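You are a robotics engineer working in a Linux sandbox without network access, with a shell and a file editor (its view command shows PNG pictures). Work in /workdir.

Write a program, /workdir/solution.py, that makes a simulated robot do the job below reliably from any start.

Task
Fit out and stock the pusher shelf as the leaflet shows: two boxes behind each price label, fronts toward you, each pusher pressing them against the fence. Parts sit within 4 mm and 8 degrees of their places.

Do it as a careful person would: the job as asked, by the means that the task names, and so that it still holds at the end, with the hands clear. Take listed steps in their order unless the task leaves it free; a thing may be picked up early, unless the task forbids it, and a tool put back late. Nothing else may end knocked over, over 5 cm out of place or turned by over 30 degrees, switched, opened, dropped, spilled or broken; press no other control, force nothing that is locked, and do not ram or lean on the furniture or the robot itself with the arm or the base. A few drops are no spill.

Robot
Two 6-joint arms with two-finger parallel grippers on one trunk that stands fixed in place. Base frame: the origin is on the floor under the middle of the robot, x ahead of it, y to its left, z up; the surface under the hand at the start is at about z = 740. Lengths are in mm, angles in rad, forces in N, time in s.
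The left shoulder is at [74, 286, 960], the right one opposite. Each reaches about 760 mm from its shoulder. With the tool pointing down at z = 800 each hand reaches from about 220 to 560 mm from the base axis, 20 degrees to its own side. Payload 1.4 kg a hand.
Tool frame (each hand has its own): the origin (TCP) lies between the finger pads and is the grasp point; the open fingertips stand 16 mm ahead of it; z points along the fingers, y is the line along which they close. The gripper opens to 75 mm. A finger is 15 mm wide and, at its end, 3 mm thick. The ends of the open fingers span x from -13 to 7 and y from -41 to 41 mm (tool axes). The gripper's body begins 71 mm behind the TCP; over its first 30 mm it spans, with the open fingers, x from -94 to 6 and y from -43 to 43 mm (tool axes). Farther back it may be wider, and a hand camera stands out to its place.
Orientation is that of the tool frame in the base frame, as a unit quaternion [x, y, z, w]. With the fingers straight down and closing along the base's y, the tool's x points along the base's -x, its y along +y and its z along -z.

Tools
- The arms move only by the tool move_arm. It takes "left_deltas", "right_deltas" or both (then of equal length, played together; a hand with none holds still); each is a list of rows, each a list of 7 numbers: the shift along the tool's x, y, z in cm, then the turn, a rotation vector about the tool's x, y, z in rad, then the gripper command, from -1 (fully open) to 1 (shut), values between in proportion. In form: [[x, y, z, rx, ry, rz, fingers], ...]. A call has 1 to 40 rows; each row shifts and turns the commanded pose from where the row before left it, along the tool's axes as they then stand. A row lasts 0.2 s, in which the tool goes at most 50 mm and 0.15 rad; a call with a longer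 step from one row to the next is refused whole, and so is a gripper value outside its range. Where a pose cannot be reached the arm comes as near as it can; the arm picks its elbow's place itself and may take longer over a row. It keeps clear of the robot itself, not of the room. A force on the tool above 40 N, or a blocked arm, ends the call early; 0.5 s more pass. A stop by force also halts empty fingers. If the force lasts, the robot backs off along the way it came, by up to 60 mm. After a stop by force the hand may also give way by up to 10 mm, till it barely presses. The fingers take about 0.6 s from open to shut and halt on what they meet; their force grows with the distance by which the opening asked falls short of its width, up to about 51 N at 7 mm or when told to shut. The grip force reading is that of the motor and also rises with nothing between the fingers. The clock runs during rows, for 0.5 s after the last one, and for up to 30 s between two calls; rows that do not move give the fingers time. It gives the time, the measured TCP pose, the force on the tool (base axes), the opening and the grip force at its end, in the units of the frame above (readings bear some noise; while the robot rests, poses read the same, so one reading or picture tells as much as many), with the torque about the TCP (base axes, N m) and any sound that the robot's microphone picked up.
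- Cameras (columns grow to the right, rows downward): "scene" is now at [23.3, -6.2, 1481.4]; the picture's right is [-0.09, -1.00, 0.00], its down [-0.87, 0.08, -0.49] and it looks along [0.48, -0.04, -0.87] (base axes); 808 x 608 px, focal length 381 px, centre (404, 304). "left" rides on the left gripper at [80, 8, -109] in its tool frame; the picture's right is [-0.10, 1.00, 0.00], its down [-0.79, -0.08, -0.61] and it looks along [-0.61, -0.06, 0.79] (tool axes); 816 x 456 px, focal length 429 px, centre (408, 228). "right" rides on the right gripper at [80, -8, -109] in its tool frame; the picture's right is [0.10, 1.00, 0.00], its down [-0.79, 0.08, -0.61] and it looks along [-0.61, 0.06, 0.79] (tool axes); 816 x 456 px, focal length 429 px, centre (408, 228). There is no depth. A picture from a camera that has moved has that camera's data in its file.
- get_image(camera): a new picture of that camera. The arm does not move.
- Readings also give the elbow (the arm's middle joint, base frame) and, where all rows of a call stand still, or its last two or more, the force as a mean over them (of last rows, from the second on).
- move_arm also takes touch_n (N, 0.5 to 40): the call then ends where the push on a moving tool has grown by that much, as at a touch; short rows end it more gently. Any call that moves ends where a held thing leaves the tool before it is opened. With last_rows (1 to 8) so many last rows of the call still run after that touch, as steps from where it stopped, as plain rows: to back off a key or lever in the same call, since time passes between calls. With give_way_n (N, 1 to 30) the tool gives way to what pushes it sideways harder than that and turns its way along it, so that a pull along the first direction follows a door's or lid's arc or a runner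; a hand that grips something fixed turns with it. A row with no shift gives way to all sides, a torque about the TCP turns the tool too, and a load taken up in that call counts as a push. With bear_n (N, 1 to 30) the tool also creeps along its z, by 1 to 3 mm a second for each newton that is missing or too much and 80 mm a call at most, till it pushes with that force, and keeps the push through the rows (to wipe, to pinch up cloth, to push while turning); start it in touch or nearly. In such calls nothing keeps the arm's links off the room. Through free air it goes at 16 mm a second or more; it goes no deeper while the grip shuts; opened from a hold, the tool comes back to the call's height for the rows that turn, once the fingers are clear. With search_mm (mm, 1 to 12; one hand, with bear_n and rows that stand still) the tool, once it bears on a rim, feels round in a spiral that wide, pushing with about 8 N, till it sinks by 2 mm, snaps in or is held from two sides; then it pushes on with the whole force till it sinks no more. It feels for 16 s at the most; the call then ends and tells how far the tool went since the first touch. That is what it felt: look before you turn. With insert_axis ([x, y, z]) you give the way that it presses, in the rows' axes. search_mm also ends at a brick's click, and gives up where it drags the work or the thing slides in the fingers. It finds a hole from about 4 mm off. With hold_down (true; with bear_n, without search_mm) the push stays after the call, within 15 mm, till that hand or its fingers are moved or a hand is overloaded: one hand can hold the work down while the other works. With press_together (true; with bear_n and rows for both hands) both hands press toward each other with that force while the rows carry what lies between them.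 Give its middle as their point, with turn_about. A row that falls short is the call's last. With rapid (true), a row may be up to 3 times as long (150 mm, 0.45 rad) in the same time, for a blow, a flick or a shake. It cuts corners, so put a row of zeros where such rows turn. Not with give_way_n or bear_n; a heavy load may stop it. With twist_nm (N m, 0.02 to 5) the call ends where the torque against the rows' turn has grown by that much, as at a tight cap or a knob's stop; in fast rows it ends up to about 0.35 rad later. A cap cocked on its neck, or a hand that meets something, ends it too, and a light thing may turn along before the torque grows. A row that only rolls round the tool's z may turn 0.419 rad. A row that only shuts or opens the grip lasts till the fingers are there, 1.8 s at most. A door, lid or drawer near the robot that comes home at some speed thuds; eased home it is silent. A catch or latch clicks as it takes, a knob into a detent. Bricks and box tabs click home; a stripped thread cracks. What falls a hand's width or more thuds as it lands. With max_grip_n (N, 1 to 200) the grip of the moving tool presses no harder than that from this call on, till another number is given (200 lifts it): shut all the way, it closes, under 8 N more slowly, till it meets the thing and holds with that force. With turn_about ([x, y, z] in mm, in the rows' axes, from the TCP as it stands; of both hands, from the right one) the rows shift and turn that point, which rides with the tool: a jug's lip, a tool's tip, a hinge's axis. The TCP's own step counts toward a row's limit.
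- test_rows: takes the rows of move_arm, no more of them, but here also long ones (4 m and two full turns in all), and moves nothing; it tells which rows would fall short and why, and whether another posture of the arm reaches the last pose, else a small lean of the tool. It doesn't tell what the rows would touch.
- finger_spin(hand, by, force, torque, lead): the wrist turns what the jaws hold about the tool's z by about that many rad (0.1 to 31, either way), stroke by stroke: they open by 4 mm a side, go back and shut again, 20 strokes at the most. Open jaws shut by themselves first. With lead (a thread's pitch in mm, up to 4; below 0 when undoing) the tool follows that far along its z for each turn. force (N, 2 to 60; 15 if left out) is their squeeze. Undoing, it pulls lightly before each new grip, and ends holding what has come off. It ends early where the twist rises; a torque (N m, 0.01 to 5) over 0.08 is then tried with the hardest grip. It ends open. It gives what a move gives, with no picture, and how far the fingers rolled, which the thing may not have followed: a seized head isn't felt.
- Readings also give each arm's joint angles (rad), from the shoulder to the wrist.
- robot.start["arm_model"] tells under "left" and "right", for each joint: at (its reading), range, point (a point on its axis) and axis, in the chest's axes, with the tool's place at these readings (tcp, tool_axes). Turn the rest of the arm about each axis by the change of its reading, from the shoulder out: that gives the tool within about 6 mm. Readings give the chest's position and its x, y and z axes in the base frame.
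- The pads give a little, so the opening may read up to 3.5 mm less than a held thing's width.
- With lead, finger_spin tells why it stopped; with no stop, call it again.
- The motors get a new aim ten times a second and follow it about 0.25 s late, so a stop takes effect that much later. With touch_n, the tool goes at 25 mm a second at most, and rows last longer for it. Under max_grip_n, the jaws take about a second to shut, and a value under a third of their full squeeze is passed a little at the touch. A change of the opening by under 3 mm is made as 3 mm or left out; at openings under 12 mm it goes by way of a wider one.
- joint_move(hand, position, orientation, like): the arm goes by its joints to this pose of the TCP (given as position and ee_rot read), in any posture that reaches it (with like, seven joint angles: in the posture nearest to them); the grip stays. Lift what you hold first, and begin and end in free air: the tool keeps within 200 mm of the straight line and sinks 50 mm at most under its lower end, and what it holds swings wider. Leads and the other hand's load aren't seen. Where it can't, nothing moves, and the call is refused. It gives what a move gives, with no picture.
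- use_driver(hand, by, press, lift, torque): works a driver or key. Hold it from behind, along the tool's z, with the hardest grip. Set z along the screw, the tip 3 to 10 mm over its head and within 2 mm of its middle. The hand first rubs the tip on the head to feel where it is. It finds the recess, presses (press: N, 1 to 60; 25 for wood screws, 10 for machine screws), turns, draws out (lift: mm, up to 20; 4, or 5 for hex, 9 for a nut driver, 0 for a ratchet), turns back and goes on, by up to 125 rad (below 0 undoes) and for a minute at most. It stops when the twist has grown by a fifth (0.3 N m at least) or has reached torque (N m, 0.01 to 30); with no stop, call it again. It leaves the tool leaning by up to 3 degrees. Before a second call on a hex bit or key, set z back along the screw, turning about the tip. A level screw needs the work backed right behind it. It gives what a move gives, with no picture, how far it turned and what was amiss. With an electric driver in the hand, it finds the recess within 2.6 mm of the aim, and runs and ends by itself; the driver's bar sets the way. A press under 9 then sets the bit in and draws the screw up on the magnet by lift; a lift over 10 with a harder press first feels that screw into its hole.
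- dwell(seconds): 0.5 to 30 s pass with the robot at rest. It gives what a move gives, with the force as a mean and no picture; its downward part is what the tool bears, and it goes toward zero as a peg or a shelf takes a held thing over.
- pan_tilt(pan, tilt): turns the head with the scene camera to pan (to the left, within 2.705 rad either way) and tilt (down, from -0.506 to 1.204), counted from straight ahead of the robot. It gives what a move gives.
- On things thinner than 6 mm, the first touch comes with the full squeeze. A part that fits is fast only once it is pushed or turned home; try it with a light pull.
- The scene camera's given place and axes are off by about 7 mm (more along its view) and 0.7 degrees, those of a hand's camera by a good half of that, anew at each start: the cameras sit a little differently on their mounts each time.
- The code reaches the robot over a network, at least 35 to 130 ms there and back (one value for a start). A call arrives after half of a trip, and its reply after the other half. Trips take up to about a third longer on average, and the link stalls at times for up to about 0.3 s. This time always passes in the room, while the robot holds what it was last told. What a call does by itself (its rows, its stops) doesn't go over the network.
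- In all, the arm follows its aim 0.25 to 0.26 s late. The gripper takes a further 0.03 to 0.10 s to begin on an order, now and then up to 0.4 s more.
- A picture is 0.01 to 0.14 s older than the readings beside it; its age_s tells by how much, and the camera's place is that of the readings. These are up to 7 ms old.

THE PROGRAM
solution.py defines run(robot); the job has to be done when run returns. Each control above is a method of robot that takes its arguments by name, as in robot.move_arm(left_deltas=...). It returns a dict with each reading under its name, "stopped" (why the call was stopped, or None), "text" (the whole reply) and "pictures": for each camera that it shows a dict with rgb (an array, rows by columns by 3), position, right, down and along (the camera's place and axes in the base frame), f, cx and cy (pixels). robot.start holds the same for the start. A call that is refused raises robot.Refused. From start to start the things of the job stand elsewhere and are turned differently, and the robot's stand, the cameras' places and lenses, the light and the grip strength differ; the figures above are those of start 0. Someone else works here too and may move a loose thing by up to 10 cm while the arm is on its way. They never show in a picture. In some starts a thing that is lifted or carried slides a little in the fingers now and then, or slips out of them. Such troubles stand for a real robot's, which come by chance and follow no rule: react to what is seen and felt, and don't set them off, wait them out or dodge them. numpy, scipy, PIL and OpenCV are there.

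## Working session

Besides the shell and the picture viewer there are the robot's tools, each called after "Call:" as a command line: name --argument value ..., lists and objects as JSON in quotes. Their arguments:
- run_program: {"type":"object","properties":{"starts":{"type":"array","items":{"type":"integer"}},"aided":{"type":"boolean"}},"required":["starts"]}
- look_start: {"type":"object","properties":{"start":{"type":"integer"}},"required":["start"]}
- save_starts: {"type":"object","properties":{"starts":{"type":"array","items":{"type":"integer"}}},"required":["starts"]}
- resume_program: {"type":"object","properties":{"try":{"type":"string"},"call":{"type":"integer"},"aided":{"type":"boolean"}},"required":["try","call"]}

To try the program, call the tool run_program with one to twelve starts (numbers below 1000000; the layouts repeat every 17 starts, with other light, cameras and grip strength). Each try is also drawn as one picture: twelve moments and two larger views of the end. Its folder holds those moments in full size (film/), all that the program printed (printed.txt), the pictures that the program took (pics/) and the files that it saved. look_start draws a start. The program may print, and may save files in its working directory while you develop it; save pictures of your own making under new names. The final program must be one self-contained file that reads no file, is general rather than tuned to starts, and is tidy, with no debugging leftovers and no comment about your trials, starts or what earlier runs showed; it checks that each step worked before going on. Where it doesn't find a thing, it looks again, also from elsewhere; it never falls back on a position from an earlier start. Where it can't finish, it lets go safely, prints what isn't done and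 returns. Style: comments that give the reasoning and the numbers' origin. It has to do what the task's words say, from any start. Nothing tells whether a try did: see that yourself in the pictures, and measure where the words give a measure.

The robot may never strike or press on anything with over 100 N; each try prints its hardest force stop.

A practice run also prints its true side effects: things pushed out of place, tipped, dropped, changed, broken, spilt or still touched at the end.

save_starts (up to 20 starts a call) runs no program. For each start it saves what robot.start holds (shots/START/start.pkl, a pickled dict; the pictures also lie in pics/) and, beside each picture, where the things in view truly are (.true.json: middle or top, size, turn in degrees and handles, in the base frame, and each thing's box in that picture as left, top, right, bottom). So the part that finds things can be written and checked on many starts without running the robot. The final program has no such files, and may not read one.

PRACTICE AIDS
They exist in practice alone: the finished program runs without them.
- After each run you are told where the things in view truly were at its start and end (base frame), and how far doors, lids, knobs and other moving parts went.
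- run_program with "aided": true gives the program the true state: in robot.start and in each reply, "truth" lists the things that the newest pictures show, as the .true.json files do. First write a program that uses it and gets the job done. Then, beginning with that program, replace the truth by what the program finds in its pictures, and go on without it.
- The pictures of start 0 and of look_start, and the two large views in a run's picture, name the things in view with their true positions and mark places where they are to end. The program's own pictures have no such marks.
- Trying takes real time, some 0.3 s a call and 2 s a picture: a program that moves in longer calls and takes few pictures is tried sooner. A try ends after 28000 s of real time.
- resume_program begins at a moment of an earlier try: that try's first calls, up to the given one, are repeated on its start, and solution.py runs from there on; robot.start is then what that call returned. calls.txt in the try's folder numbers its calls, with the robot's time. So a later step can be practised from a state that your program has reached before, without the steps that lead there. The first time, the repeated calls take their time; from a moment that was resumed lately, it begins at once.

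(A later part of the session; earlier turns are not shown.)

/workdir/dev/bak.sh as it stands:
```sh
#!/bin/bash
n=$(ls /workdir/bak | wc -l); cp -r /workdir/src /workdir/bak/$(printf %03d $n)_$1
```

Call:
run_program --starts '[42,45,49,50,52,56,58,54]' --aided true

```text
start 42: the program ran to its end; ended at 1078 s after 677 calls; force stops 0; side effects: none; picture: runs/022_start42/film.png
truly, at the start (base frame, mm): shelf divider middle [410.0, -288.0, 773.0], turned -76.0 degrees; shelf divider middle [415.0, -355.0, 773.0], turned -83.0 degrees; shelf divider middle [385.0, -421.0, 773.0], turned -95.0 degrees; shelf divider middle [524.0, -506.0, 773.0], turned -95.0 degrees; front fence middle [311.0, -70.0, 763.0], turned -95.0 degrees; rose soap box middle [269.0, 175.0, 781.0], turned 18.0 degrees; rose soap box middle [439.0, 220.0, 781.0], turned -82.0 degrees; tea soap box middle [370.0, 235.0, 781.0], turned -88.0 degrees; tea soap box middle [552.0, 225.0, 781.0], turned 29.0 degrees; plaster box middle [297.0, 292.0, 785.0], turned -67.0 degrees; plaster box middle [531.0, 331.0, 785.0], turned 66.0 degrees; price strip middle [263.0, -75.0, 755.0], turned -92.0 degrees; right pusher middle [406.0, -176.0, 788.0], slid to -0.0 (shut 0.0, open 135.0); left pusher middle [406.0, 50.0, 788.0], slid to -0.0 (shut 0.0, open 135.0); middle pusher middle [406.0, -76.0, 788.0], slid to -0.0 (shut 0.0, open 135.0)
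truly, at the end (base frame, mm): shelf divider middle [479.0, -213.0, 783.0], turned -90.0 degrees; shelf divider middle [480.0, -13.0, 783.0], turned -90.0 degrees; shelf divider middle [480.0, -139.0, 783.0], turned -90.0 degrees; shelf divider middle [480.0, 113.0, 783.0], turned -90.0 degrees; front fence middle [387.0, -50.0, 773.0], turned -90.0 degrees; rose soap box middle [269.0, 175.0, 781.0], turned 18.0 degrees; rose soap box middle [439.0, 220.0, 781.0], turned -82.0 degrees; tea soap box middle [370.0, 235.0, 781.0], turned -88.0 degrees; tea soap box middle [552.0, 225.0, 781.0], turned 29.0 degrees; plaster box middle [297.0, 292.0, 785.0], turned -67.0 degrees; plaster box middle [531.0, 331.0, 785.0], turned 66.0 degrees; price strip middle [365.0, -50.0, 765.0], turned -90.0 degrees; right pusher middle [406.0, -176.0, 788.0], slid to -0.0 (shut 0.0, open 135.0)
truly, parts that move: right pusher slides from 0 (shut) to 135 (open) mm: -0 at the start, -0 to -0 on the way, -0 at the end; left pusher slides from 0 (shut) to 135 (open) mm: -0 at the start, -0 to 134.7 on the way, 134.6 at the end; middle pusher slides from 0 (shut) to 135 (open) mm: -0 at the start, -0 to 135 on the way, 134.5 at the end
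Not done: lock the tea pusher, lock the plaster pusher, front plaster box, front rose box, front tea box, back plaster box, back rose box, back tea box, release the rose pusher, release the tea pusher, release the plaster pusher
real 1206 cpu 271 calls 677

start 45: the program ran to its end; ended at 1620 s after 1127 calls; force stops 2, the hardest at 40 N; side effects: none; picture: runs/022_start45/film.png
truly, at the start (base frame, mm): shelf divider middle [460.0, -208.0, 773.0], turned -92.0 degrees; shelf divider middle [495.0, -247.0, 773.0], turned -93.0 degrees; shelf divider middle [452.0, -305.0, 773.0], turned -102.0 degrees; shelf divider middle [505.0, -381.0, 773.0], turned -99.0 degrees; front fence middle [407.0, 22.0, 763.0], turned -85.0 degrees; rose soap box middle [364.0, 312.0, 781.0], turned -105.0 degrees; rose soap box middle [548.0, 319.0, 781.0], turned -96.0 degrees; tea soap box middle [455.0, 323.0, 781.0], turned -75.0 degrees; tea soap box middle [668.0, 318.0, 781.0], turned -13.0 degrees; plaster box middle [365.0, 475.0, 785.0], turned -60.0 degrees; plaster box middle [534.0, 455.0, 785.0], turned -63.0 degrees; price strip middle [332.0, 39.0, 755.0], turned -91.0 degrees
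truly, at the end (base frame, mm): shelf divider middle [580.0, -113.0, 783.0], turned -90.0 degrees; shelf divider middle [580.0, 87.0, 783.0], turned 90.0 degrees; shelf divider middle [580.0, 213.0, 783.0], turned 90.0 degrees; shelf divider middle [580.0, -39.0, 783.0], turned -90.0 degrees; front fence middle [486.0, 50.0, 773.0], turned -90.0 degrees; rose soap box middle [510.0, 152.0, 803.0], turned -90.0 degrees; rose soap box middle [552.0, 152.0, 803.0], turned -90.0 degrees; tea soap box middle [509.0, 27.0, 803.0], turned -90.0 degrees; tea soap box middle [551.0, 27.0, 803.0], turned -90.0 degrees; plaster box middle [548.0, -78.0, 807.0], turned -90.0 degrees; plaster box middle [508.0, -79.0, 807.0], turned -90.0 degrees; price strip middle [465.0, 50.0, 765.0], turned -90.0 degrees
truly, parts that move: left pusher slides from 0 (shut) to 135 (open) mm: -0 at the start, -0 to 135 on the way, 76.5 at the end; middle pusher slides from 0 (shut) to 135 (open) mm: -0 at the start, -0 to 135 on the way, 76.5 at the end; right pusher slides from 0 (shut) to 135 (open) mm: -0 at the start, -0 to 134.7 on the way, 72.4 at the end
front rose box: the rose is not where it was
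front rose box: the rose has slipped out of the fingers
back tea box: stopped in row 3 (left hand): the force on the tool passed its limit at 40 N (the readings are from after the stop); the commanded pose is now the measured one
back tea box: the tea box did not find its way in
back tea box: stopped in row 1 (left hand): the force on the tool passed its limit at 40 N (the readings are from after the stop); the commanded pose is now the measured one
The shelf is fitted out and stocked.
real 1633 cpu 386 calls 1127

start 49: the program ran to its end; ended at 1530 s after 1040 calls; force stops 0; side effects: none; picture: runs/022_start49/film.png
truly, at the start (base frame, mm): shelf divider middle [444.0, -190.0, 773.0], turned -85.0 degrees; shelf divider middle [494.0, -260.0, 773.0], turned -94.0 degrees; shelf divider middle [338.0, -315.0, 773.0], turned -89.0 degrees; shelf divider middle [311.0, -392.0, 773.0], turned -99.0 degrees; front fence middle [313.0, 114.0, 763.0], turned -90.0 degrees; rose soap box middle [247.0, 232.0, 781.0], turned -92.0 degrees; rose soap box middle [472.0, 341.0, 781.0], turned -84.0 degrees; tea soap box middle [376.0, 320.0, 781.0], turned 103.0 degrees; tea soap box middle [558.0, 330.0, 781.0], turned -67.0 degrees; plaster box middle [322.0, 474.0, 785.0], turned 159.0 degrees; plaster box middle [483.0, 505.0, 785.0], turned -101.0 degrees; price strip middle [267.0, -121.0, 755.0], turned 87.0 degrees; right pusher middle [406.0, -76.0, 788.0], slid to -0.0 (shut 0.0, open 135.0); middle pusher middle [406.0, 24.0, 788.0], slid to -0.0 (shut 0.0, open 135.0); left pusher middle [406.0, 150.0, 788.0], slid to -0.0 (shut 0.0, open 135.0)
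truly, at the end (base frame, mm): shelf divider middle [480.0, -39.0, 783.0], turned -90.0 degrees; shelf divider middle [480.0, 87.0, 783.0], turned -90.0 degrees; shelf divider middle [480.0, 213.0, 783.0], turned 90.0 degrees; shelf divider middle [480.0, -113.0, 783.0], turned -90.0 degrees; front fence middle [386.0, 50.0, 773.0], turned -90.0 degrees; rose soap box middle [452.0, 150.0, 803.0], turned -90.0 degrees; rose soap box middle [409.0, 152.0, 803.0], turned -90.0 degrees; tea soap box middle [409.0, 25.0, 803.0], turned -90.0 degrees; tea soap box middle [451.0, 27.0, 803.0], turned -90.0 degrees; plaster box middle [408.0, -76.0, 807.0], turned -90.0 degrees; plaster box middle [448.0, -79.0, 807.0], turned -90.0 degrees; price strip middle [365.0, 50.0, 765.0], turned -90.0 degrees
truly, parts that move: right pusher slides from 0 (shut) to 135 (open) mm: -0 at the start, -0 to 135 on the way, 72.4 at the end; middle pusher slides from 0 (shut) to 135 (open) mm: -0 at the start, -0 to 134.6 on the way, 76.5 at the end; left pusher slides from 0 (shut) to 135 (open) mm: -0 at the start, -0 to 134.9 on the way, 76.5 at the end
price strip: no clear way for the hand
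price strip: no clear way for the hand
price strip: no clear way for the hand
price strip: none is within reach
price strip: no clear way for the hand
price strip: none is within reach
The shelf is fitted out and stocked.
real 1613 cpu 397 calls 1040

start 50: the program ran to its end; ended at 1303 s after 875 calls; force stops 0; side effects: none; picture: runs/022_start50/film.png
truly, at the start (base frame, mm): shelf divider middle [576.0, -256.0, 773.0], turned -91.0 degrees; shelf divider middle [556.0, -300.0, 773.0], turned -90.0 degrees; shelf divider middle [523.0, -355.0, 773.0], turned -105.0 degrees; shelf divider middle [577.0, -470.0, 773.0], turned -98.0 degrees; front fence middle [422.0, 17.0, 763.0], turned -90.0 degrees; rose soap box middle [372.0, 252.0, 781.0], turned -86.0 degrees; rose soap box middle [540.0, 315.0, 781.0], turned -89.0 degrees; tea soap box middle [459.0, 282.0, 781.0], turned 66.0 degrees; tea soap box middle [715.0, 287.0, 781.0], turned 87.0 degrees; plaster box middle [460.0, 452.0, 785.0], turned -124.0 degrees; plaster box middle [619.0, 385.0, 785.0], turned -122.0 degrees; price strip middle [362.0, -164.0, 755.0], turned -80.0 degrees; right pusher middle [506.0, -126.0, 788.0], slid to -0.0 (shut 0.0, open 135.0)
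truly, at the end (base frame, mm): shelf divider middle [580.0, -163.0, 783.0], turned -90.0 degrees; shelf divider middle [580.0, -89.0, 783.0], turned -90.0 degrees; shelf divider middle [580.0, 37.0, 783.0], turned -90.0 degrees; front fence middle [487.0, 0.0, 773.0], turned -90.0 degrees; rose soap box middle [515.0, 103.0, 803.0], turned -91.0 degrees; rose soap box middle [593.0, 102.0, 803.0], turned -89.0 degrees; tea soap box middle [513.0, -23.0, 803.0], turned -90.0 degrees; tea soap box middle [743.0, 289.0, 781.0], turned 86.0 degrees; plaster box middle [514.0, -125.0, 807.0], turned -91.0 degrees; plaster box middle [574.0, -126.0, 807.0], turned -90.0 degrees; price strip middle [465.0, 0.0, 765.0], turned -90.0 degrees
truly, parts that move: right pusher slides from 0 (shut) to 135 (open) mm: -0 at the start, -0 to 135 on the way, 134.6 at the end; left pusher slides from 0 (shut) to 135 (open) mm: -0 at the start, -0 to 135 on the way, 134.6 at the end; middle pusher slides from 0 (shut) to 135 (open) mm: -0 at the start, -0 to 135 on the way, 134.6 at the end
back tea box: the fingers met something
back tea box: the fingers met something
back tea box: none is within reach
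back tea box: no clear way for the hand
back tea box: none is within reach
back tea box: no clear way for the hand
back tea box: none is within reach
back tea box: no clear way for the hand
back tea box: no clear way for the hand
back tea box: no clear way for the hand
Not done: back tea box, release the rose pusher, release the tea pusher, release the plaster pusher
real 1419 cpu 319 calls 875

start 52: the program ran to its end; ended at 1285 s after 826 calls; force stops 0; side effects: none; picture: runs/022_start52/film.png
truly, at the start (base frame, mm): shelf divider middle [525.0, -135.0, 773.0], turned -105.0 degrees; shelf divider middle [586.0, -219.0, 773.0], turned -88.0 degrees; shelf divider middle [408.0, -242.0, 773.0], turned -68.0 degrees; shelf divider middle [585.0, -344.0, 773.0], turned -90.0 degrees; front fence middle [392.0, 151.0, 763.0], turned -87.0 degrees; rose soap box middle [369.0, 401.0, 781.0], turned -62.0 degrees; rose soap box middle [562.0, 401.0, 781.0], turned -89.0 degrees; tea soap box middle [470.0, 364.0, 781.0], turned -80.0 degrees; tea soap box middle [662.0, 416.0, 781.0], turned -60.0 degrees; plaster box middle [446.0, 546.0, 785.0], turned -114.0 degrees; plaster box middle [567.0, 565.0, 785.0], turned -87.0 degrees; price strip middle [334.0, 14.0, 755.0], turned 87.0 degrees; left pusher middle [506.0, 200.0, 788.0], slid to -0.0 (shut 0.0, open 135.0)
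truly, at the end (base frame, mm): shelf divider middle [580.0, 263.0, 783.0], turned -90.0 degrees; shelf divider middle [580.0, -64.0, 783.0], turned -90.0 degrees; shelf divider middle [580.0, 137.0, 783.0], turned 90.0 degrees; shelf divider middle [580.0, 11.0, 783.0], turned -90.0 degrees; front fence middle [486.0, 100.0, 773.0], turned -90.0 degrees; rose soap box middle [509.0, 201.0, 803.0], turned -90.0 degrees; rose soap box middle [552.0, 201.0, 803.0], turned -90.0 degrees; tea soap box middle [515.0, 75.0, 803.0], turned -90.0 degrees; tea soap box middle [592.0, 77.0, 803.0], turned -90.0 degrees; plaster box middle [509.0, -25.0, 807.0], turned -90.0 degrees; plaster box middle [564.0, -24.0, 807.0], turned -90.0 degrees; price strip middle [423.0, 96.0, 745.0], turned -90.0 degrees
truly, parts that move: left pusher slides from 0 (shut) to 135 (open) mm: -0 at the start, -0 to 135 on the way, 76.5 at the end; middle pusher slides from 0 (shut) to 135 (open) mm: -0 at the start, -0 to 135 on the way, 134.5 at the end; right pusher slides from 0 (shut) to 135 (open) mm: -0 at the start, -0 to 134.9 on the way, 134.5 at the end
price strip: the strip is not to be seen in its seat
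release the tea pusher: the pusher is out of reach
release the tea pusher: the pusher is out of reach
release the tea pusher: the pusher is out of reach
release the tea pusher: the pusher is out of reach
release the tea pusher: the pusher is out of reach
release the tea pusher: the pusher is out of reach
release the tea pusher: the pusher is out of reach
release the tea pusher: the pusher is out of reach
release the tea pusher: the pusher is out of reach
release the tea pusher: the pusher is out of reach
Not done: release the tea pusher, release the plaster pusher
real 1415 cpu 319 calls 826

start 56: the program ran to its end; ended at 1349 s after 895 calls; force stops 0; side effects: none; picture: runs/022_start56/film.png
truly, at the start (base frame, mm): shelf divider middle [566.0, -184.0, 773.0], turned -104.0 degrees; shelf divider middle [432.0, -254.0, 773.0], turned -97.0 degrees; shelf divider middle [526.0, -300.0, 773.0], turned -90.0 degrees; shelf divider middle [605.0, -410.0, 773.0], turned -96.0 degrees; front fence middle [384.0, -28.0, 763.0], turned -90.0 degrees; rose soap box middle [367.0, 363.0, 781.0], turned -85.0 degrees; rose soap box middle [559.0, 319.0, 781.0], turned 91.0 degrees; tea soap box middle [448.0, 318.0, 781.0], turned -93.0 degrees; tea soap box middle [670.0, 322.0, 781.0], turned -82.0 degrees; plaster box middle [437.0, 506.0, 785.0], turned -78.0 degrees; plaster box middle [631.0, 444.0, 785.0], turned -91.0 degrees; price strip middle [323.0, 117.0, 755.0], turned 84.0 degrees; right pusher middle [506.0, -76.0, 788.0], slid to -0.0 (shut 0.0, open 135.0); middle pusher middle [506.0, 24.0, 788.0], slid to -0.0 (shut 0.0, open 135.0); left pusher middle [506.0, 150.0, 788.0], slid to -0.0 (shut 0.0, open 135.0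)
truly, at the end (base frame, mm): shelf divider middle [580.0, -113.0, 783.0], turned -90.0 degrees; shelf divider middle [580.0, 213.0, 783.0], turned 90.0 degrees; shelf divider middle [580.0, -39.0, 783.0], turned -90.0 degrees; shelf divider middle [580.0, 87.0, 783.0], turned -90.0 degrees; front fence middle [486.0, 50.0, 773.0], turned -90.0 degrees; rose soap box middle [509.0, 153.0, 803.0], turned -90.0 degrees; rose soap box middle [551.0, 150.0, 803.0], turned -90.0 degrees; tea soap box middle [510.0, 27.0, 803.0], turned -90.0 degrees; tea soap box middle [586.0, 26.0, 803.0], turned -89.0 degrees; plaster box middle [513.0, -78.0, 807.0], turned -90.0 degrees; plaster box middle [573.0, -76.0, 807.0], turned -91.0 degrees; price strip middle [465.0, 50.0, 765.0], turned -90.0 degrees
truly, parts that move: right pusher slides from 0 (shut) to 135 (open) mm: -0 at the start, -0 to 134.9 on the way, 134.6 at the end; middle pusher slides from 0 (shut) to 135 (open) mm: -0 at the start, -0 to 134.9 on the way, 134.5 at the end; left pusher slides from 0 (shut) to 135 (open) mm: -0 at the start, -0 to 135 on the way, 76.5 at the end
fence: the fingers met something
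release the tea pusher: the pusher is out of reach
release the tea pusher: the pusher is out of reach
release the tea pusher: the pusher is out of reach
release the tea pusher: the pusher is out of reach
release the tea pusher: the pusher is out of reach
release the tea pusher: the pusher is out of reach
release the tea pusher: the pusher is out of reach
release the tea pusher: the pusher is out of reach
release the tea pusher: the pusher is out of reach
release the tea pusher: the pusher is out of reach
Not done: release the tea pusher, release the plaster pusher
real 1497 cpu 352 calls 895

start 58: the program ran to its end; ended at 1328 s after 856 calls; force stops 0; side effects: pt tea is still touched; picture: runs/022_start58/film.png
truly, at the start (base frame, mm): shelf divider middle [576.0, -231.0, 773.0], turned -79.0 degrees; shelf divider middle [571.0, -308.0, 773.0], turned -94.0 degrees; shelf divider middle [472.0, -359.0, 773.0], turned -92.0 degrees; shelf divider middle [530.0, -443.0, 773.0], turned -66.0 degrees; front fence middle [426.0, -33.0, 763.0], turned -92.0 degrees; rose soap box middle [359.0, 276.0, 781.0], turned -76.0 degrees; rose soap box middle [536.0, 297.0, 781.0], turned -83.0 degrees; tea soap box middle [445.0, 286.0, 781.0], turned -80.0 degrees; tea soap box middle [709.0, 312.0, 781.0], turned -117.0 degrees; plaster box middle [399.0, 421.0, 785.0], turned -89.0 degrees; plaster box middle [579.0, 429.0, 785.0], turned -95.0 degrees; price strip middle [337.0, -25.0, 755.0], turned 87.0 degrees; right pusher middle [506.0, -126.0, 788.0], slid to -0.0 (shut 0.0, open 135.0); middle pusher middle [506.0, -26.0, 788.0], slid to -0.0 (shut 0.0, open 135.0); left pusher middle [506.0, 100.0, 788.0], slid to -0.0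 (shut 0.0, open 135.0)
truly, at the end (base frame, mm): shelf divider middle [580.0, -163.0, 783.0], turned -90.0 degrees; shelf divider middle [580.0, -89.0, 783.0], turned -90.0 degrees; shelf divider middle [580.0, 163.0, 783.0], turned 90.0 degrees; shelf divider middle [580.0, 37.0, 783.0], turned -90.0 degrees; front fence middle [487.0, 0.0, 773.0], turned -90.0 degrees; rose soap box middle [514.0, 100.0, 803.0], turned -89.0 degrees; rose soap box middle [574.0, 101.0, 803.0], turned -90.0 degrees; tea soap box middle [513.0, -24.0, 803.0], turned -89.0 degrees; tea soap box middle [222.0, -475.0, 1015.0], turned 173.0 degrees; plaster box middle [510.0, -123.0, 807.0], turned -91.0 degrees; plaster box middle [563.0, -126.0, 807.0], turned -98.0 degrees; price strip middle [465.0, 0.0, 765.0], turned -90.0 degrees
truly, parts that move: right pusher slides from 0 (shut) to 135 (open) mm: -0 at the start, -0 to 135 on the way, 134.5 at the end; middle pusher slides from 0 (shut) to 135 (open) mm: -0 at the start, -0 to 134.9 on the way, 134.6 at the end; left pusher slides from 0 (shut) to 135 (open) mm: -0 at the start, -0 to 134.9 on the way, 134.6 at the end
price strip: none is within reach
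price strip: none is within reach
price strip: none is within reach
price strip: none is within reach
price strip: none is within reach
price strip: none is within reach
back tea box: the tea box did not find its way in
back tea box: no place to set it down
back tea box: no place to set it down
back tea box: no place to set it down
Not done: back tea box, release the rose pusher, release the tea pusher, release the plaster pusher
real 1477 cpu 335 calls 856

start 54: the program ran to its end; ended at 1793 s after 1245 calls; force stops 0; side effects: none; picture: runs/022_start54/film.png
truly, at the start (base frame, mm): shelf divider middle [545.0, -296.0, 773.0], turned -85.0 degrees; shelf divider middle [365.0, -318.0, 773.0], turned -98.0 degrees; shelf divider middle [412.0, -394.0, 773.0], turned -86.0 degrees; shelf divider middle [379.0, -481.0, 773.0], turned -80.0 degrees; front fence middle [351.0, -8.0, 763.0], turned -89.0 degrees; rose soap box middle [329.0, 241.0, 781.0], turned -94.0 degrees; rose soap box middle [525.0, 220.0, 781.0], turned -95.0 degrees; tea soap box middle [418.0, 240.0, 781.0], turned -114.0 degrees; tea soap box middle [657.0, 222.0, 781.0], turned -121.0 degrees; plaster box middle [411.0, 422.0, 785.0], turned -75.0 degrees; plaster box middle [530.0, 347.0, 785.0], turned 21.0 degrees; price strip middle [268.0, 162.0, 755.0], turned 90.0 degrees; right pusher middle [456.0, -176.0, 788.0], slid to -0.0 (shut 0.0, open 135.0); middle pusher middle [456.0, -76.0, 788.0], slid to -0.0 (shut 0.0, open 135.0); left pusher middle [456.0, 50.0, 788.0], slid to -0.0 (shut 0.0, open 135.0)
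truly, at the end (base frame, mm): shelf divider middle [530.0, -13.0, 783.0], turned -90.0 degrees; shelf divider middle [529.0, -213.0, 783.0], turned -90.0 degrees; shelf divider middle [530.0, -139.0, 783.0], turned -90.0 degrees; shelf divider middle [530.0, 113.0, 783.0], turned -90.0 degrees; front fence middle [437.0, -51.0, 773.0], turned -90.0 degrees; rose soap box middle [497.0, 232.0, 761.0], turned -97.0 degrees; rose soap box middle [508.0, 47.0, 783.0], turned -90.0 degrees; tea soap box middle [464.0, -78.0, 803.0], turned -90.0 degrees; tea soap box middle [657.0, 222.0, 781.0], turned -121.0 degrees; plaster box middle [467.0, -176.0, 807.0], turned -95.0 degrees; plaster box middle [518.0, -177.0, 807.0], turned -90.0 degrees; price strip middle [415.0, -50.0, 765.0], turned -90.0 degrees
truly, parts that move: right pusher slides from 0 (shut) to 135 (open) mm: -0 at the start, -0 to 135 on the way, 134.5 at the end; middle pusher slides from 0 (shut) to 135 (open) mm: -0 at the start, -0 to 135 on the way, 134.5 at the end; left pusher slides from 0 (shut) to 135 (open) mm: -0 at the start, -0 to 135 on the way, 134.5 at the end
fence: no clear way for the hand
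front tea box: the tea box did not go all the way down
back rose box: stopped in row 10 (left hand): the arm was blocked; the commanded pose is now the measured one
back rose box: stopped in row 5 (left hand): the arm was blocked; the commanded pose is now the measured one
back rose box: the rose box did not go all the way down
back rose box: stopped in row 10 (left hand): the arm was blocked; the commanded pose is now the measured one
back rose box: the rose has slipped out of the fingers
back rose box: the fingers missed
back rose box: the fingers missed
back rose box: the rose is not where it was
back rose box: the rose is not where it was
back rose box: the fingers missed
back rose box: the rose is not where it was
Not done: back rose box, back tea box, release the rose pusher, release the tea pusher, release the plaster pusher
real 1721 cpu 425 calls 1245
```

```bash
cd /workdir; wc -l src/*.py dev/dbg.py dev/log.py; ls runs | tail -12; ls bak | tail -3; dev/bak.sh r022
```

```text
   149 src/a_geometry.py
   131 src/b_shapes.py
   288 src/c_vision.py
   237 src/d_arm.py
   358 src/e_planning.py
   283 src/f_finding.py
   526 src/g_job.py
    48 dev/dbg.py
    98 dev/log.py
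  2118 total
021_start50
021_start52
021_start56
021_start58
022_start42
022_start45
022_start49
022_start50
022_start52
022_start54
022_start56
022_start58
003_r019
004_r020
005_r021
```

```bash
cd /workdir; cat src/g_job.py
```

```text
# ------------------------------------------------------------------ handling

PARK = np.array([-0.85, -0.2, 1.8, 1.2, np.pi / 2, 0])      # out of the head camera's view of the table

# How things go in: the height of the rim above their seat, 1 if their ends go inside the rim and
# -1 if over it, and the pitch (degrees) that keeps one end above the rim while the other enters.
SEATS = {"divider": (12, 1, 5.5), "fence": (12, 1, 2.8), "strip": (17, -1, 2.8),
         "rose": (54, 1, 8), "tea": (54, 1, 8), "plaster": (54, 1, 13)}
MASS = {"divider": 0.06, "fence": 0.1, "strip": 0.06, "rose": 0.1, "tea": 0.1, "plaster": 0.05}
FREE_SIGHT = (0, -0.27), (0.9, 0.25)            # middle and half size of a hand picture's part without fingers
SQUEEZE = {"rose": 30, "tea": 30, "plaster": 22}            # N; a plaster box caves in at about 37


class Entry:
    """The way of a held thing into its seat, one end first. Places are given by the foot of that
    leading end: along toward the end of its seat, aside and up, all from where it will rest."""

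    def __init__(self, arm, seat):
        self.arm, self.seat = arm, seat
        self.rim, self.inward, self.pitch = SEATS[arm.held.kind]
        rooms = {}
        for self.end in (-1, 1):
            # The end on the camera's side is nearest to the wrist's axes and wanders least.
            rooms[self.end] = min(arm.room(self.at(-5, 0, self.rim + 4)), 0.12) + 0.01 * self.end * arm.grip[0, 0]
        self.end = max(rooms, key=rooms.get)

    def at(self, along, aside, up, level=False, yaw=0):
        """The tool's pose."""
        tip = self.end * self.arm.held.shape.high[0]
        return (shift(z=up) @ self.seat @ shift(tip + along * self.end * self.inward, aside) @ turn(2, yaw * DEG)
                @ turn(1, 0 if level else self.end * self.pitch * DEG) @ shift(-tip) @ inv(self.arm.grip))

    def ends(self):
        """The places of the leading and of the trailing end."""
        thing = self.arm.held
        tips = np.outer([self.end, -self.end], [thing.shape.high[0], 0, 0])
        off = put(thing.T, tips) - put(self.seat, tips)
        return np.c_[(off @ self.seat[:3, :2]) * [self.end * self.inward, 1], off[:, 2]]

    def entered(self):
        """Whether each end is below the rim; the soft arm's readings sink up to 5 mm into it."""
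        return self.ends()[:, 2] < self.rim - 5.5


class Worker:
    """The two arms at work in the world. One moves at a time; the other is parked."""

    def __init__(self, robot):
        self.robot, self.world = robot, None
        self.source = None                      # where the thing in hand was taken from the table
        self.arms = [Arm(robot, name) for name in SIDE]

    # ---- getting about

    def travel(self, arm, q):
        points = hand_points(round(arm.opening))
        if arm.held:
            points = np.vstack([points, put(arm.grip, own_points(arm.held.kind))])
        way = route(arm, q, points, Relief(self.world.solids(without=arm.held)))
        check(way, "no clear way for the hand")
        # The last leg is a move of its own, so that it starts from where the arm has really got to.
        for part in filter(None, (way[:-1], way[-1:])):
            stopped = arm.swing(*part)
            check(not stopped, stopped)

    def park(self, arms):
        for arm in arms:
            if np.abs(arm.q - PARK).max() > 0.15:
                self.travel(arm, PARK)

    def go(self, arm, T):
        self.park(other for other in self.arms if other is not arm)
        self.travel(arm, arm.joints_for(T))

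    def glide(self, arm, *poses, step=15):
        stopped = arm.move(*poses, step=step)
        check(not stopped, stopped)

    def creep(self, arm, T, stages=3):
        """A short move in stages, each of which takes back what friction has bent the last one by."""
        start = arm.T
        for k in range(stages):
            self.glide(arm, blend(start, T, (k + 1) / stages), step=5)

    # ---- looking with the hand

    def sight(self, arm, wanted=None, reach=9):
        """Take a hand picture and learn from it. The view's `found` tells each thing's match and
        number of points."""
        world, view = self.world, arm.look()
        used = [t for t in world.things if t is not arm.held and t is not world.leaflet]
        if arm.held:
            arm.check_grip(view)
        # A camera that is farther off than a fit reaches has to be found first.
        for wide in (False, True) if arm.calibrated else (True,):
            view.T, view.C = view.expected
            if wide:
                aim_camera(view, used, world.things, *((24, [0]) if arm.calibrated else (75, np.arange(-9, 10, 3))))
            view.found = world.refine(view, used, wanted, reach)
            match, counts = np.array(list(view.found.values())).T
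            view.matched = counts.sum() > 80 and match @ counts / counts.sum() > 0.36
            if view.matched or counts.sum() < 400:
                break
        if view.matched:
            arm.learn(view)
        if arm.held:
            arm.held.T = arm.T @ arm.grip
        return view

    def lookouts(self, arm, target, distances):
        """Tool poses, well above everything and within the table's width (there are walls beyond),
        from which the hand's camera sees the target."""
        T = looks_at(arm, target, distances)
        T = T[self.world.within(T[:, :3, 3], -400, 400, 560)]
        return T[Relief(self.world.solids()).gap(T, hand_points(75)[::3], WIDE) > 60]

    def nearer_arm(self, point):
        return self.arms[int(point[1] < 0)]

    def side_views(self, arm, thing):
        """Hand pictures of a thing, one after another, from about 35 degrees beside it and with as
        much of it in sight as can be."""
        T = self.lookouts(arm, put(thing.T, thing.shape.high * [0, 0, 0.5]), (260, 330))
        cameras = T @ arm.mount
        eyes = put(inv(thing.T), cameras[:, :3, 3])
        costs = np.abs(np.abs(eyes[:, 1]) / np.linalg.norm(eyes, axis=1) - 0.6) + np.abs(eyes[:, 0]) / 1000
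        costs += np.linalg.norm(arm.joints_for(T) - arm.q, axis=1) / 20
        points = put(thing.T, block(*np.linspace(thing.shape.low, thing.shape.high, 3).T))
        P = put_all(inv(cameras), points)
        costs += (np.abs(P[..., :2] / P[..., 2:] - FREE_SIGHT[0]) > FREE_SIGHT[1]).any(2).mean(1)
        others = [t for t in self.world.things if t is not thing]
        for k in np.argsort(costs)[:40]:
            depths = [t.shape.hit(put(inv(t.T), cameras[k, :3, 3]), (points - cameras[k, :3, 3]) @ t.T[:3, :3])[0]
                      for t in others]
            costs[k] += (np.min(depths, 0) < 1).mean() - 1
        for _ in range(min(len(T), 3)):
            k = costs.argmin()
            costs += 2 * (np.linalg.norm(eyes - eyes[k], axis=1) < 120)
            self.go(arm, T[k])
            yield self.sight(arm, None if thing.home else thing, 25)

    def inspect(self, thing):
        """Confirm where a loose thing stands and which way it faces."""
        thing.inspected = any(view.found[thing][0] > 0.36 and self.world.check_front(view, thing)
                              for view in self.side_views(self.nearer_arm(thing.T[:3, 3]), thing))
        if thing.inspected:
            self.world.note_ground(thing)
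        return thing.inspected

    def search_around(self, point):
        """Look down on a point of the table with a hand's camera, for the parts that are missing."""
        arm = self.nearer_arm(point)
        T = self.lookouts(arm, point, (380, 440))
        if len(T):
            self.go(arm, T[(T @ arm.mount)[:, 2, 3].argmax()])
            self.world.find_missing(Finder(self.sight(arm).halved()))

    def account_for_parts(self):
        """Make sure of every loose part: one that is overlooked could be run into."""
        world = self.world
        places = list(put(world.shelf.T, block((-100, 120), (0, 230, -230, 440, -440), [0])))
        for _ in range(40):
            unsure = [t for t in world.parts if not (t.home or t.inspected)]
            if unsure:
                thing = max(unsure, key=lambda t: t.T[1, 3])
                if not self.inspect(thing):
                    note("   NOT THERE", thing.kind, show(thing.T))
                    world.parts.remove(thing)
                    places.insert(0, thing.T[:3, 3])
            elif world.missing() and places:
                self.search_around(places.pop(0))
        check(not world.missing(), "not found standing on the table: " + ", ".join(world.missing()))

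    def seated(self, arm, thing, seat):
        """Whether a part that has just been let go sits in its seat, the right way round."""
        for view in self.side_views(arm, thing):
            thing.T = seat
            if verdict := seating(view, thing, self.world.things, SEATS[thing.kind][0]):
                return verdict > 0 and self.world.check_front(view, thing) >= 0
        raise Trouble(f"the {thing.kind} is not to be seen in its seat")

    def calibrate(self, arm):
        """Look at the shelf from five postures, each as unlike the earlier ones as can be."""
        T = self.lookouts(arm, put(self.world.shelf.T, np.array([40, 60 * arm.side, 20])), (280, 340))
        q = arm.joints_for(T)
        novelty, seen, matches = -np.linalg.norm(q - np.median(q, 0), axis=1), [], 0
        for k in range(5):
            seen.append(novelty.argmax())
            novelty = np.linalg.norm(q[:, None] - q[seen], axis=2).min(1)
            self.go(arm, T[seen[-1]])
            if k == 0:
                note("   fingers", arm.find_fingers())
            matches += self.sight(arm).matched
        arm.calibrated = matches >= 4
        if not arm.calibrated:
            arm.forget()
            raise Trouble(f"the {arm.name} hand's pictures don't fit the shelf")

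    # ---- taking and leaving

    def take(self, arm, thing, grip, opening):
        arm.open_to(opening)
        for rise, least in ((2 * RISE, 0.2), (RISE, 0.32)):
            above, lean = hover(arm, thing.T @ grip.take, rise)
            if np.isfinite(lean):
                self.go(arm, above)
                view = self.sight(arm, thing)
                check(view.found[thing][0] > least, f"the {thing.kind} is not where it was")
        T = thing.T @ grip.take
        arm.settle(hover(arm, T, RISE)[0], 2, 1, 2)
        self.glide(arm, T)
        arm.settle(T)
        note("   at grip", tw(inv(arm.T) @ T), arm.room(T))
        check(arm.miss(T)[0] < 5, "the fingers met something")
        arm.open_to(0, max_grip_n=SQUEEZE.get(thing.kind, 200))
        arm.play(arm.still(2))
        check(-3.5 < arm.opening - grip.width < 2.5 + grip.span - grip.width, "the fingers missed")
        # The pads centre the thing and turn it flat; in their own plane it stays where it was.
        short = twist(untwist(inv(T) @ arm.T) * [1, 0, 1, 0, 1, 0])
        arm.hold(thing, inv(grip.T @ short), grip.release)
        arm.load = MASS[thing.kind]
        self.glide(arm, hover(arm, arm.T, RISE)[0])
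        if grip.slant:
            arm.hold(thing, inv(grip.held_at(arm.opening) @ short), grip.release)

    def let_go(self, arm, rest):
        """Leave the held thing, which will come to rest at this pose."""
        arm.relax()
        arm.held.T, arm.held, arm.load = rest, None, 0.0
        arm.open_to(arm.release)
        self.glide(arm, hover(arm, arm.T, RISE)[0], step=10)

    def bring(self, arm, stop):
        """Carry the held thing to above a stop, and see there how it sits in the fingers."""
        for _ in range(3):
            grip = arm.grip
            self.go(arm, hover(arm, shift(stop.beyond) @ stop.T @ inv(grip), stop.rise)[0])
            self.sight(arm)
            if arm.grip is grip:
                break

    def set_down(self, arm, stop):
        self.bring(arm, stop)
        thing, T = arm.held, stop.T @ inv(arm.grip)
        self.glide(arm, shift(z=6) @ T)
        arm.settle(shift(z=6) @ T, 1.5, 0.5, 2)
        self.glide(arm, shift(z=-9) @ T, step=4)
        self.let_go(arm, standing(*thing.T[:2, 3], yaw_of(thing.T)))

    def put_back(self, arm):
        """Set the held thing down on the table, if possible where it came from."""
        planner = Planner([arm], arm.held, self.world.solids(without=arm.held), self.world.ground)
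        stop = planner.resting_place(arm, inv(arm.grip), self.source)
        check(stop, "no place to set it down")
        self.set_down(arm, stop)

    def seat_part(self, arm, stop):
        """Put a thin part in as a person would: one end first, pecking about until it drops below
        the rim; then along to the seat's end, which lines up the other end; then level."""
        entry, kind = Entry(arm, stop.T), arm.held.kind
        at, rim = entry.at, entry.rim
        asides = np.arange(-5, 5.1, 0.25)
        odds = np.exp(-0.5 * (asides / 1.8) ** 2)   # of the seat's lying there; it has 1.2 mm of play a side
        strays = [0]                            # by how much the joints' friction bends the way down
        for along in [-5] * 4 + [-8] * 6:
            aside = asides[gaussian_filter1d(odds, 3).argmax()] - np.mean(strays)
            self.glide(arm, at(along, aside, rim + 4), step=12)
            arm.settle(at(along, aside, rim + 4), 0.6, 0.2, 2)
            self.glide(arm, at(along, aside, rim - 15), step=5)
            note("peck", along, aside, entry.ends().ravel())
            if entry.entered()[0]:
                break
            odds[np.abs(asides - entry.ends()[0, 1]) < 1.1] *= 0.2
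            strays.append(entry.ends()[0, 1] - aside)
            arm.relax()
        check(entry.entered()[0], f"the {kind} did not find its way in")
        # The end stays pressed down meanwhile, or it climbs the wall that it is pushed against.
        aside = entry.ends()[0, 1]
        for along in (10, 16):
            self.glide(arm, at(along, aside, rim - 12), step=4)
            note("slid", entry.ends().ravel())
            if entry.ends()[0, 0] < along - 5:
                break
        else:
            raise Trouble(f"the {kind} did not meet the end of its seat")
        along = entry.ends()[0, 0] + 2
        self.glide(arm, at(along, aside, -2, True), step=2)
        note("down", entry.ends().ravel())
        # If the other end has caught on the rim, work it in: along, to and fro sideways, and down.
        for _ in range(2):
            if entry.ends()[:, 2].max() > 3.5:
                self.glide(arm, *(at(along, aside, -3, True, yaw) for yaw in (1.5, -1.5, 0)), step=2)
                note("pushed", entry.ends().ravel())
        # With one end down it can't fall over, and a look tells more about the other than the readings do.
        check(entry.entered()[0] and entry.ends()[1, 2] < rim, f"the {kind} did not go down")

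    def lower_box(self, arm, stop):
        """Lower a box between two dividers, which leave it 5 mm: one end first, then over to that
        side, level, and back to the middle. A box that catches turns in the fingers, which the
        readings don't show, so the camera watches."""
        entry, kind, off = Entry(arm, stop.T), arm.held.kind, 0
        at, rim = entry.at, entry.rim
        for _ in range(4):
            self.glide(arm, at(off - 8, 0, rim + 12), step=12)
            self.creep(arm, at(off - 8, 0, rim - 12))
            self.sight(arm)
            note("peck", off - 8, 0, entry.ends().ravel())
            if entry.entered()[0]:
                self.creep(arm, at(off + 3, 0, rim - 11), 2)
                self.creep(arm, at(off + 3, 0, rim - 15, True), 2)
                self.sight(arm)
                note("levelled", entry.ends().ravel())
                if entry.entered().all():
                    break
            off += 5 if entry.entered()[0] else -5
            arm.relax()
            self.glide(arm, shift(z=20) @ arm.T)
        else:
            raise Trouble(f"the {kind} box did not find its way in")
        self.creep(arm, at(off, 0, 10, True), 2)
        if arm.room(shift(z=10) @ stop.end @ inv(arm.grip)) > 0.05:
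            entry.seat = stop.end
            self.glide(arm, at(off, 0, 9, True), step=6)
        arm.settle(at(off, 0, 7, True), 1, 0.5, 2)
        self.glide(arm, at(off, 0, -5, True), step=4)
        self.sight(arm)
        note("down", entry.ends().ravel())
        check(entry.ends()[:, 2].max() < 8, f"the {kind} box did not go all the way down")

    def plan(self, things, goals):
        """The cheapest first carry toward a goal for any of these things: its planner, hand, grip and stop."""
        world, plans = self.world, []
        for thing in things:
            planner = Planner(self.arms, thing, world.solids(without=thing), world.ground)
            if leg := planner.first_leg(goals, min([plan[0] for plan in plans], default=np.inf)):
                plans.append((leg[0], planner, *leg[1:]))
        check(plans, "none is within reach")
        return min(plans, key=lambda plan: plan[0])[1:]

    def carry(self, kind, goals, home):
        """Bring a loose thing of this kind to one of the goals, or at least a stage nearer."""
        things = [t for t in self.world.parts if t.kind == kind and not t.home]
        for _ in range(3):
            planner, arm, grip, stop = self.plan(things, goals)
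            thing = planner.thing
            note("leg", arm.name, kind, show(thing.T), show(grip.T), grip.slant, "goal" if stop in goals else "relay", show(stop.T))
            if not thing.home:
                self.source = thing.T
            try:
                self.take(arm, thing, grip, planner.opening(arm, grip)[0])
                thing.home = None
                if stop not in goals:
                    return self.set_down(arm, stop)
                self.bring(arm, stop)
                (self.lower_box if kind in LANES else self.seat_part)(arm, stop)
            except Trouble:
                thing.inspected = False
                arm.mishaps[grip] += 1
                raise
            thing.home = home
            if kind in LANES:
                # One that leans toward the robot falls back on its foot.
                middle = put(thing.T, thing.shape.low * [0, 1, 0]) + thing.shape.high[1] * self.world.shelf.T[:3, 0]
                self.let_go(arm, standing(*middle[:2], yaw_of(stop.T), TABLE + DECK))
                view = self.sight(arm, thing)
                note("placed", view.found[thing], tw(inv(stop.end) @ thing.T))
                return
            self.let_go(arm, stop.T)
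            if self.seated(arm, thing, stop.T):
                return
            things = [thing]

    def shove(self, lane, distance, overrun):
        """Move a pusher by this distance with shut fingers."""
        world, pusher = self.world, self.world.pushers[lane]
        plan = Planner(self.arms, pusher, world.solids(without=pusher), world.ground).shove(distance, overrun)
        check(plan, "the pusher is out of reach")
        arm, start, mark = plan
        along = world.shelf.T[:3, 0] * np.sign(distance)
        arm.open_to(0)
        self.go(arm, hover(arm, start, 35)[0])
        self.sight(arm)
        self.glide(arm, start)
        arm.settle(start, 1.5, 1, 2)
        for _ in range(4):
            self.glide(arm, mark, step=12)
            note("shove", arm.name, tw(inv(pose(mark[:3, 3])) @ pose(arm.T[:3, 3]))[:3], arm.force)
            if (mark - arm.T)[:3, 3] @ along < 2:
                break
        if distance > 0:
            arm.relax()
        pusher.T = world.pusher_at(lane, PUSHER_LOCK if distance > 0 else stocked_travel(lane))
        self.glide(arm, pose(-12 * along) @ arm.T, hover(arm, pose(-12 * along) @ arm.T, 35)[0])


def stocked_travel(lane):
    """How far back two boxes that stand against the fence hold their pusher."""
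    return FENCE_FACE + 4 * SHAPES[lane].high[1] - SHAPES["pusher"].low[0] - PUSHER_X


# ------------------------------------------------------------------ the job

class Job(Worker):

    def filled(self, home):
        return any(t.home == home for t in self.world.parts)

    def stock(self, lane, home):
        world = self.world
        backs = [put(inv(world.shelf.T) @ t.T, t.shape.corners)[:, 0].max() for t in world.boxes_in(lane)]
        # The fingers pass above the fence, but need 14 mm between two boxes.
        self.carry(lane, lane_goals(world.shelf, lane, max(backs, default=FENCE_FACE - 11) + 14), home)

    def release(self, lane):
        """Pull a pusher off its lock, and see that it has pressed the boxes against the fence.
        They hide it from the head's camera."""
        world, (back, front) = self.world, self.world.boxes_in(lane)
        before = [(t, t.T) for t in (world.pushers[lane], back, front)]
        self.shove(lane, -18, -20)
        world.close_up(lane)
        for view in self.side_views(self.nearer_arm(back.T[:3, 3]), back):
            note("released", np.array([view.found[t] for t, _ in before]).ravel())
            if view.found[back][0] > 0.42 and view.found[back][1] > 50:
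                return
        for thing, T in before:
            thing.T = T
        raise Trouble("the boxes have not moved up to the fence")

    def steps_left(self):
        """The leaflet's steps that are not done yet, in order: their names, and what does them."""
        world, steps = self.world, {}
        seats = [(f"divider {k + 1}", "divider", y) for k, y in enumerate(POCKET_YS)]
        for name, kind, y in seats + [("fence", "fence", 0), ("price strip", "strip", 0)]:
            if not self.filled(name):
                steps[name] = functools.partial(self.carry, kind, seat_goals(world.shelf, kind, y), name)
        rows = [(f"{row} {lane} box", lane) for row in ("front", "back") for lane in ("plaster", "rose", "tea")]
        rows = [(name, lane) for name, lane in rows if not self.filled(name)]
        for lane in LANES:
            rest = PUSHER_LOCK - world.travel(lane)
            if rest > 6 and any(lane == row[1] for row in rows):
                steps[f"lock the {lane} pusher"] = functools.partial(self.shove, lane, rest + 2, 4)
        for name, lane in rows:
            steps[name] = functools.partial(self.stock, lane, name)
        for lane in LANES:
            if world.travel(lane) > stocked_travel(lane) + 4 or any(lane == row[1] for row in rows):
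                steps[f"release the {lane} pusher"] = functools.partial(self.release, lane)
        return steps

    def survey(self):
        self.park(self.arms)
        view = View(self.robot.get_image(camera="scene")["pictures"]["scene"])
        view.hidden = view.cover(STAND[:1] + [s for arm in self.arms for s in arm.solids()], 3)
        finder = Finder(view)
        self.world = self.world or World(finder)
        self.world.survey(finder)
        return view

    def find_shelf(self):
        """The first look. With the head straight and tilted by 1 rad, the whole table is in view."""
        for arm in self.arms:
            arm.swing(PARK)
        for pan, tilt in ((0, 1.0), (0.2, 0.85), (-0.2, 0.85), (0, 1.15), (0, 0.7)):
            self.robot.pan_tilt(pan=pan, tilt=tilt)
            with contextlib.suppress(Trouble):
                self.survey()
                break
        check(self.world, "the shelf and its leaflet are not in sight")
        self.robot.pan_tilt(pan=0, tilt=1.0)

    def look_round(self):
        for arm in self.arms:
            if not arm.calibrated:
                self.calibrate(arm)
        self.survey()
        self.account_for_parts()

    def recover(self):
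        """Put back what a hand holds, and lift the hands clear."""
        for arm in self.arms:
            if arm.held:
                arm.relax()
                arm.move(hover(arm, arm.T, RISE)[0])
                self.put_back(arm)
            elif np.abs(arm.q - PARK).max() > 0.15:
                arm.relax()
                arm.open_to(max(arm.opening + 10, 20))
                arm.move(hover(arm, arm.T, RISE)[0])

    def attempt(self, name, action):
        """Whether an action has worked. After trouble, the hands are made free for the next one."""
        for k in range(4):
            try:
                self.recover() if k else action()
                return k == 0
            except (Trouble, self.robot.Refused) as trouble:
                print(f"{name}: {trouble}")
        return False

    def work(self):
        """Each round looks afresh and takes the first step that is not done, so a step that has
        failed is tried again."""
        self.find_shelf()
        tries = collections.Counter()
        while max(tries.values(), default=0) < 10 and not any(arm.held for arm in self.arms):
            if not self.attempt("looking round", self.look_round):
                tries["looking round"] += 3
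            elif steps := self.steps_left():
                name, step = next(iter(steps.items()))
                note("STEP", name)
                tries[name] += 1
                self.attempt(name, step)
            else:
                return


def run(robot):
    job = Job(robot)
    try:
        job.work()
        job.park(job.arms)
    except (Trouble, robot.Refused) as trouble:
        print(f"Stopped: {trouble}")
    left = job.steps_left() if job.world else ["everything"]
    print("Not done: " + ", ".join(left) if left else "The shelf is fitted out and stocked.")
```

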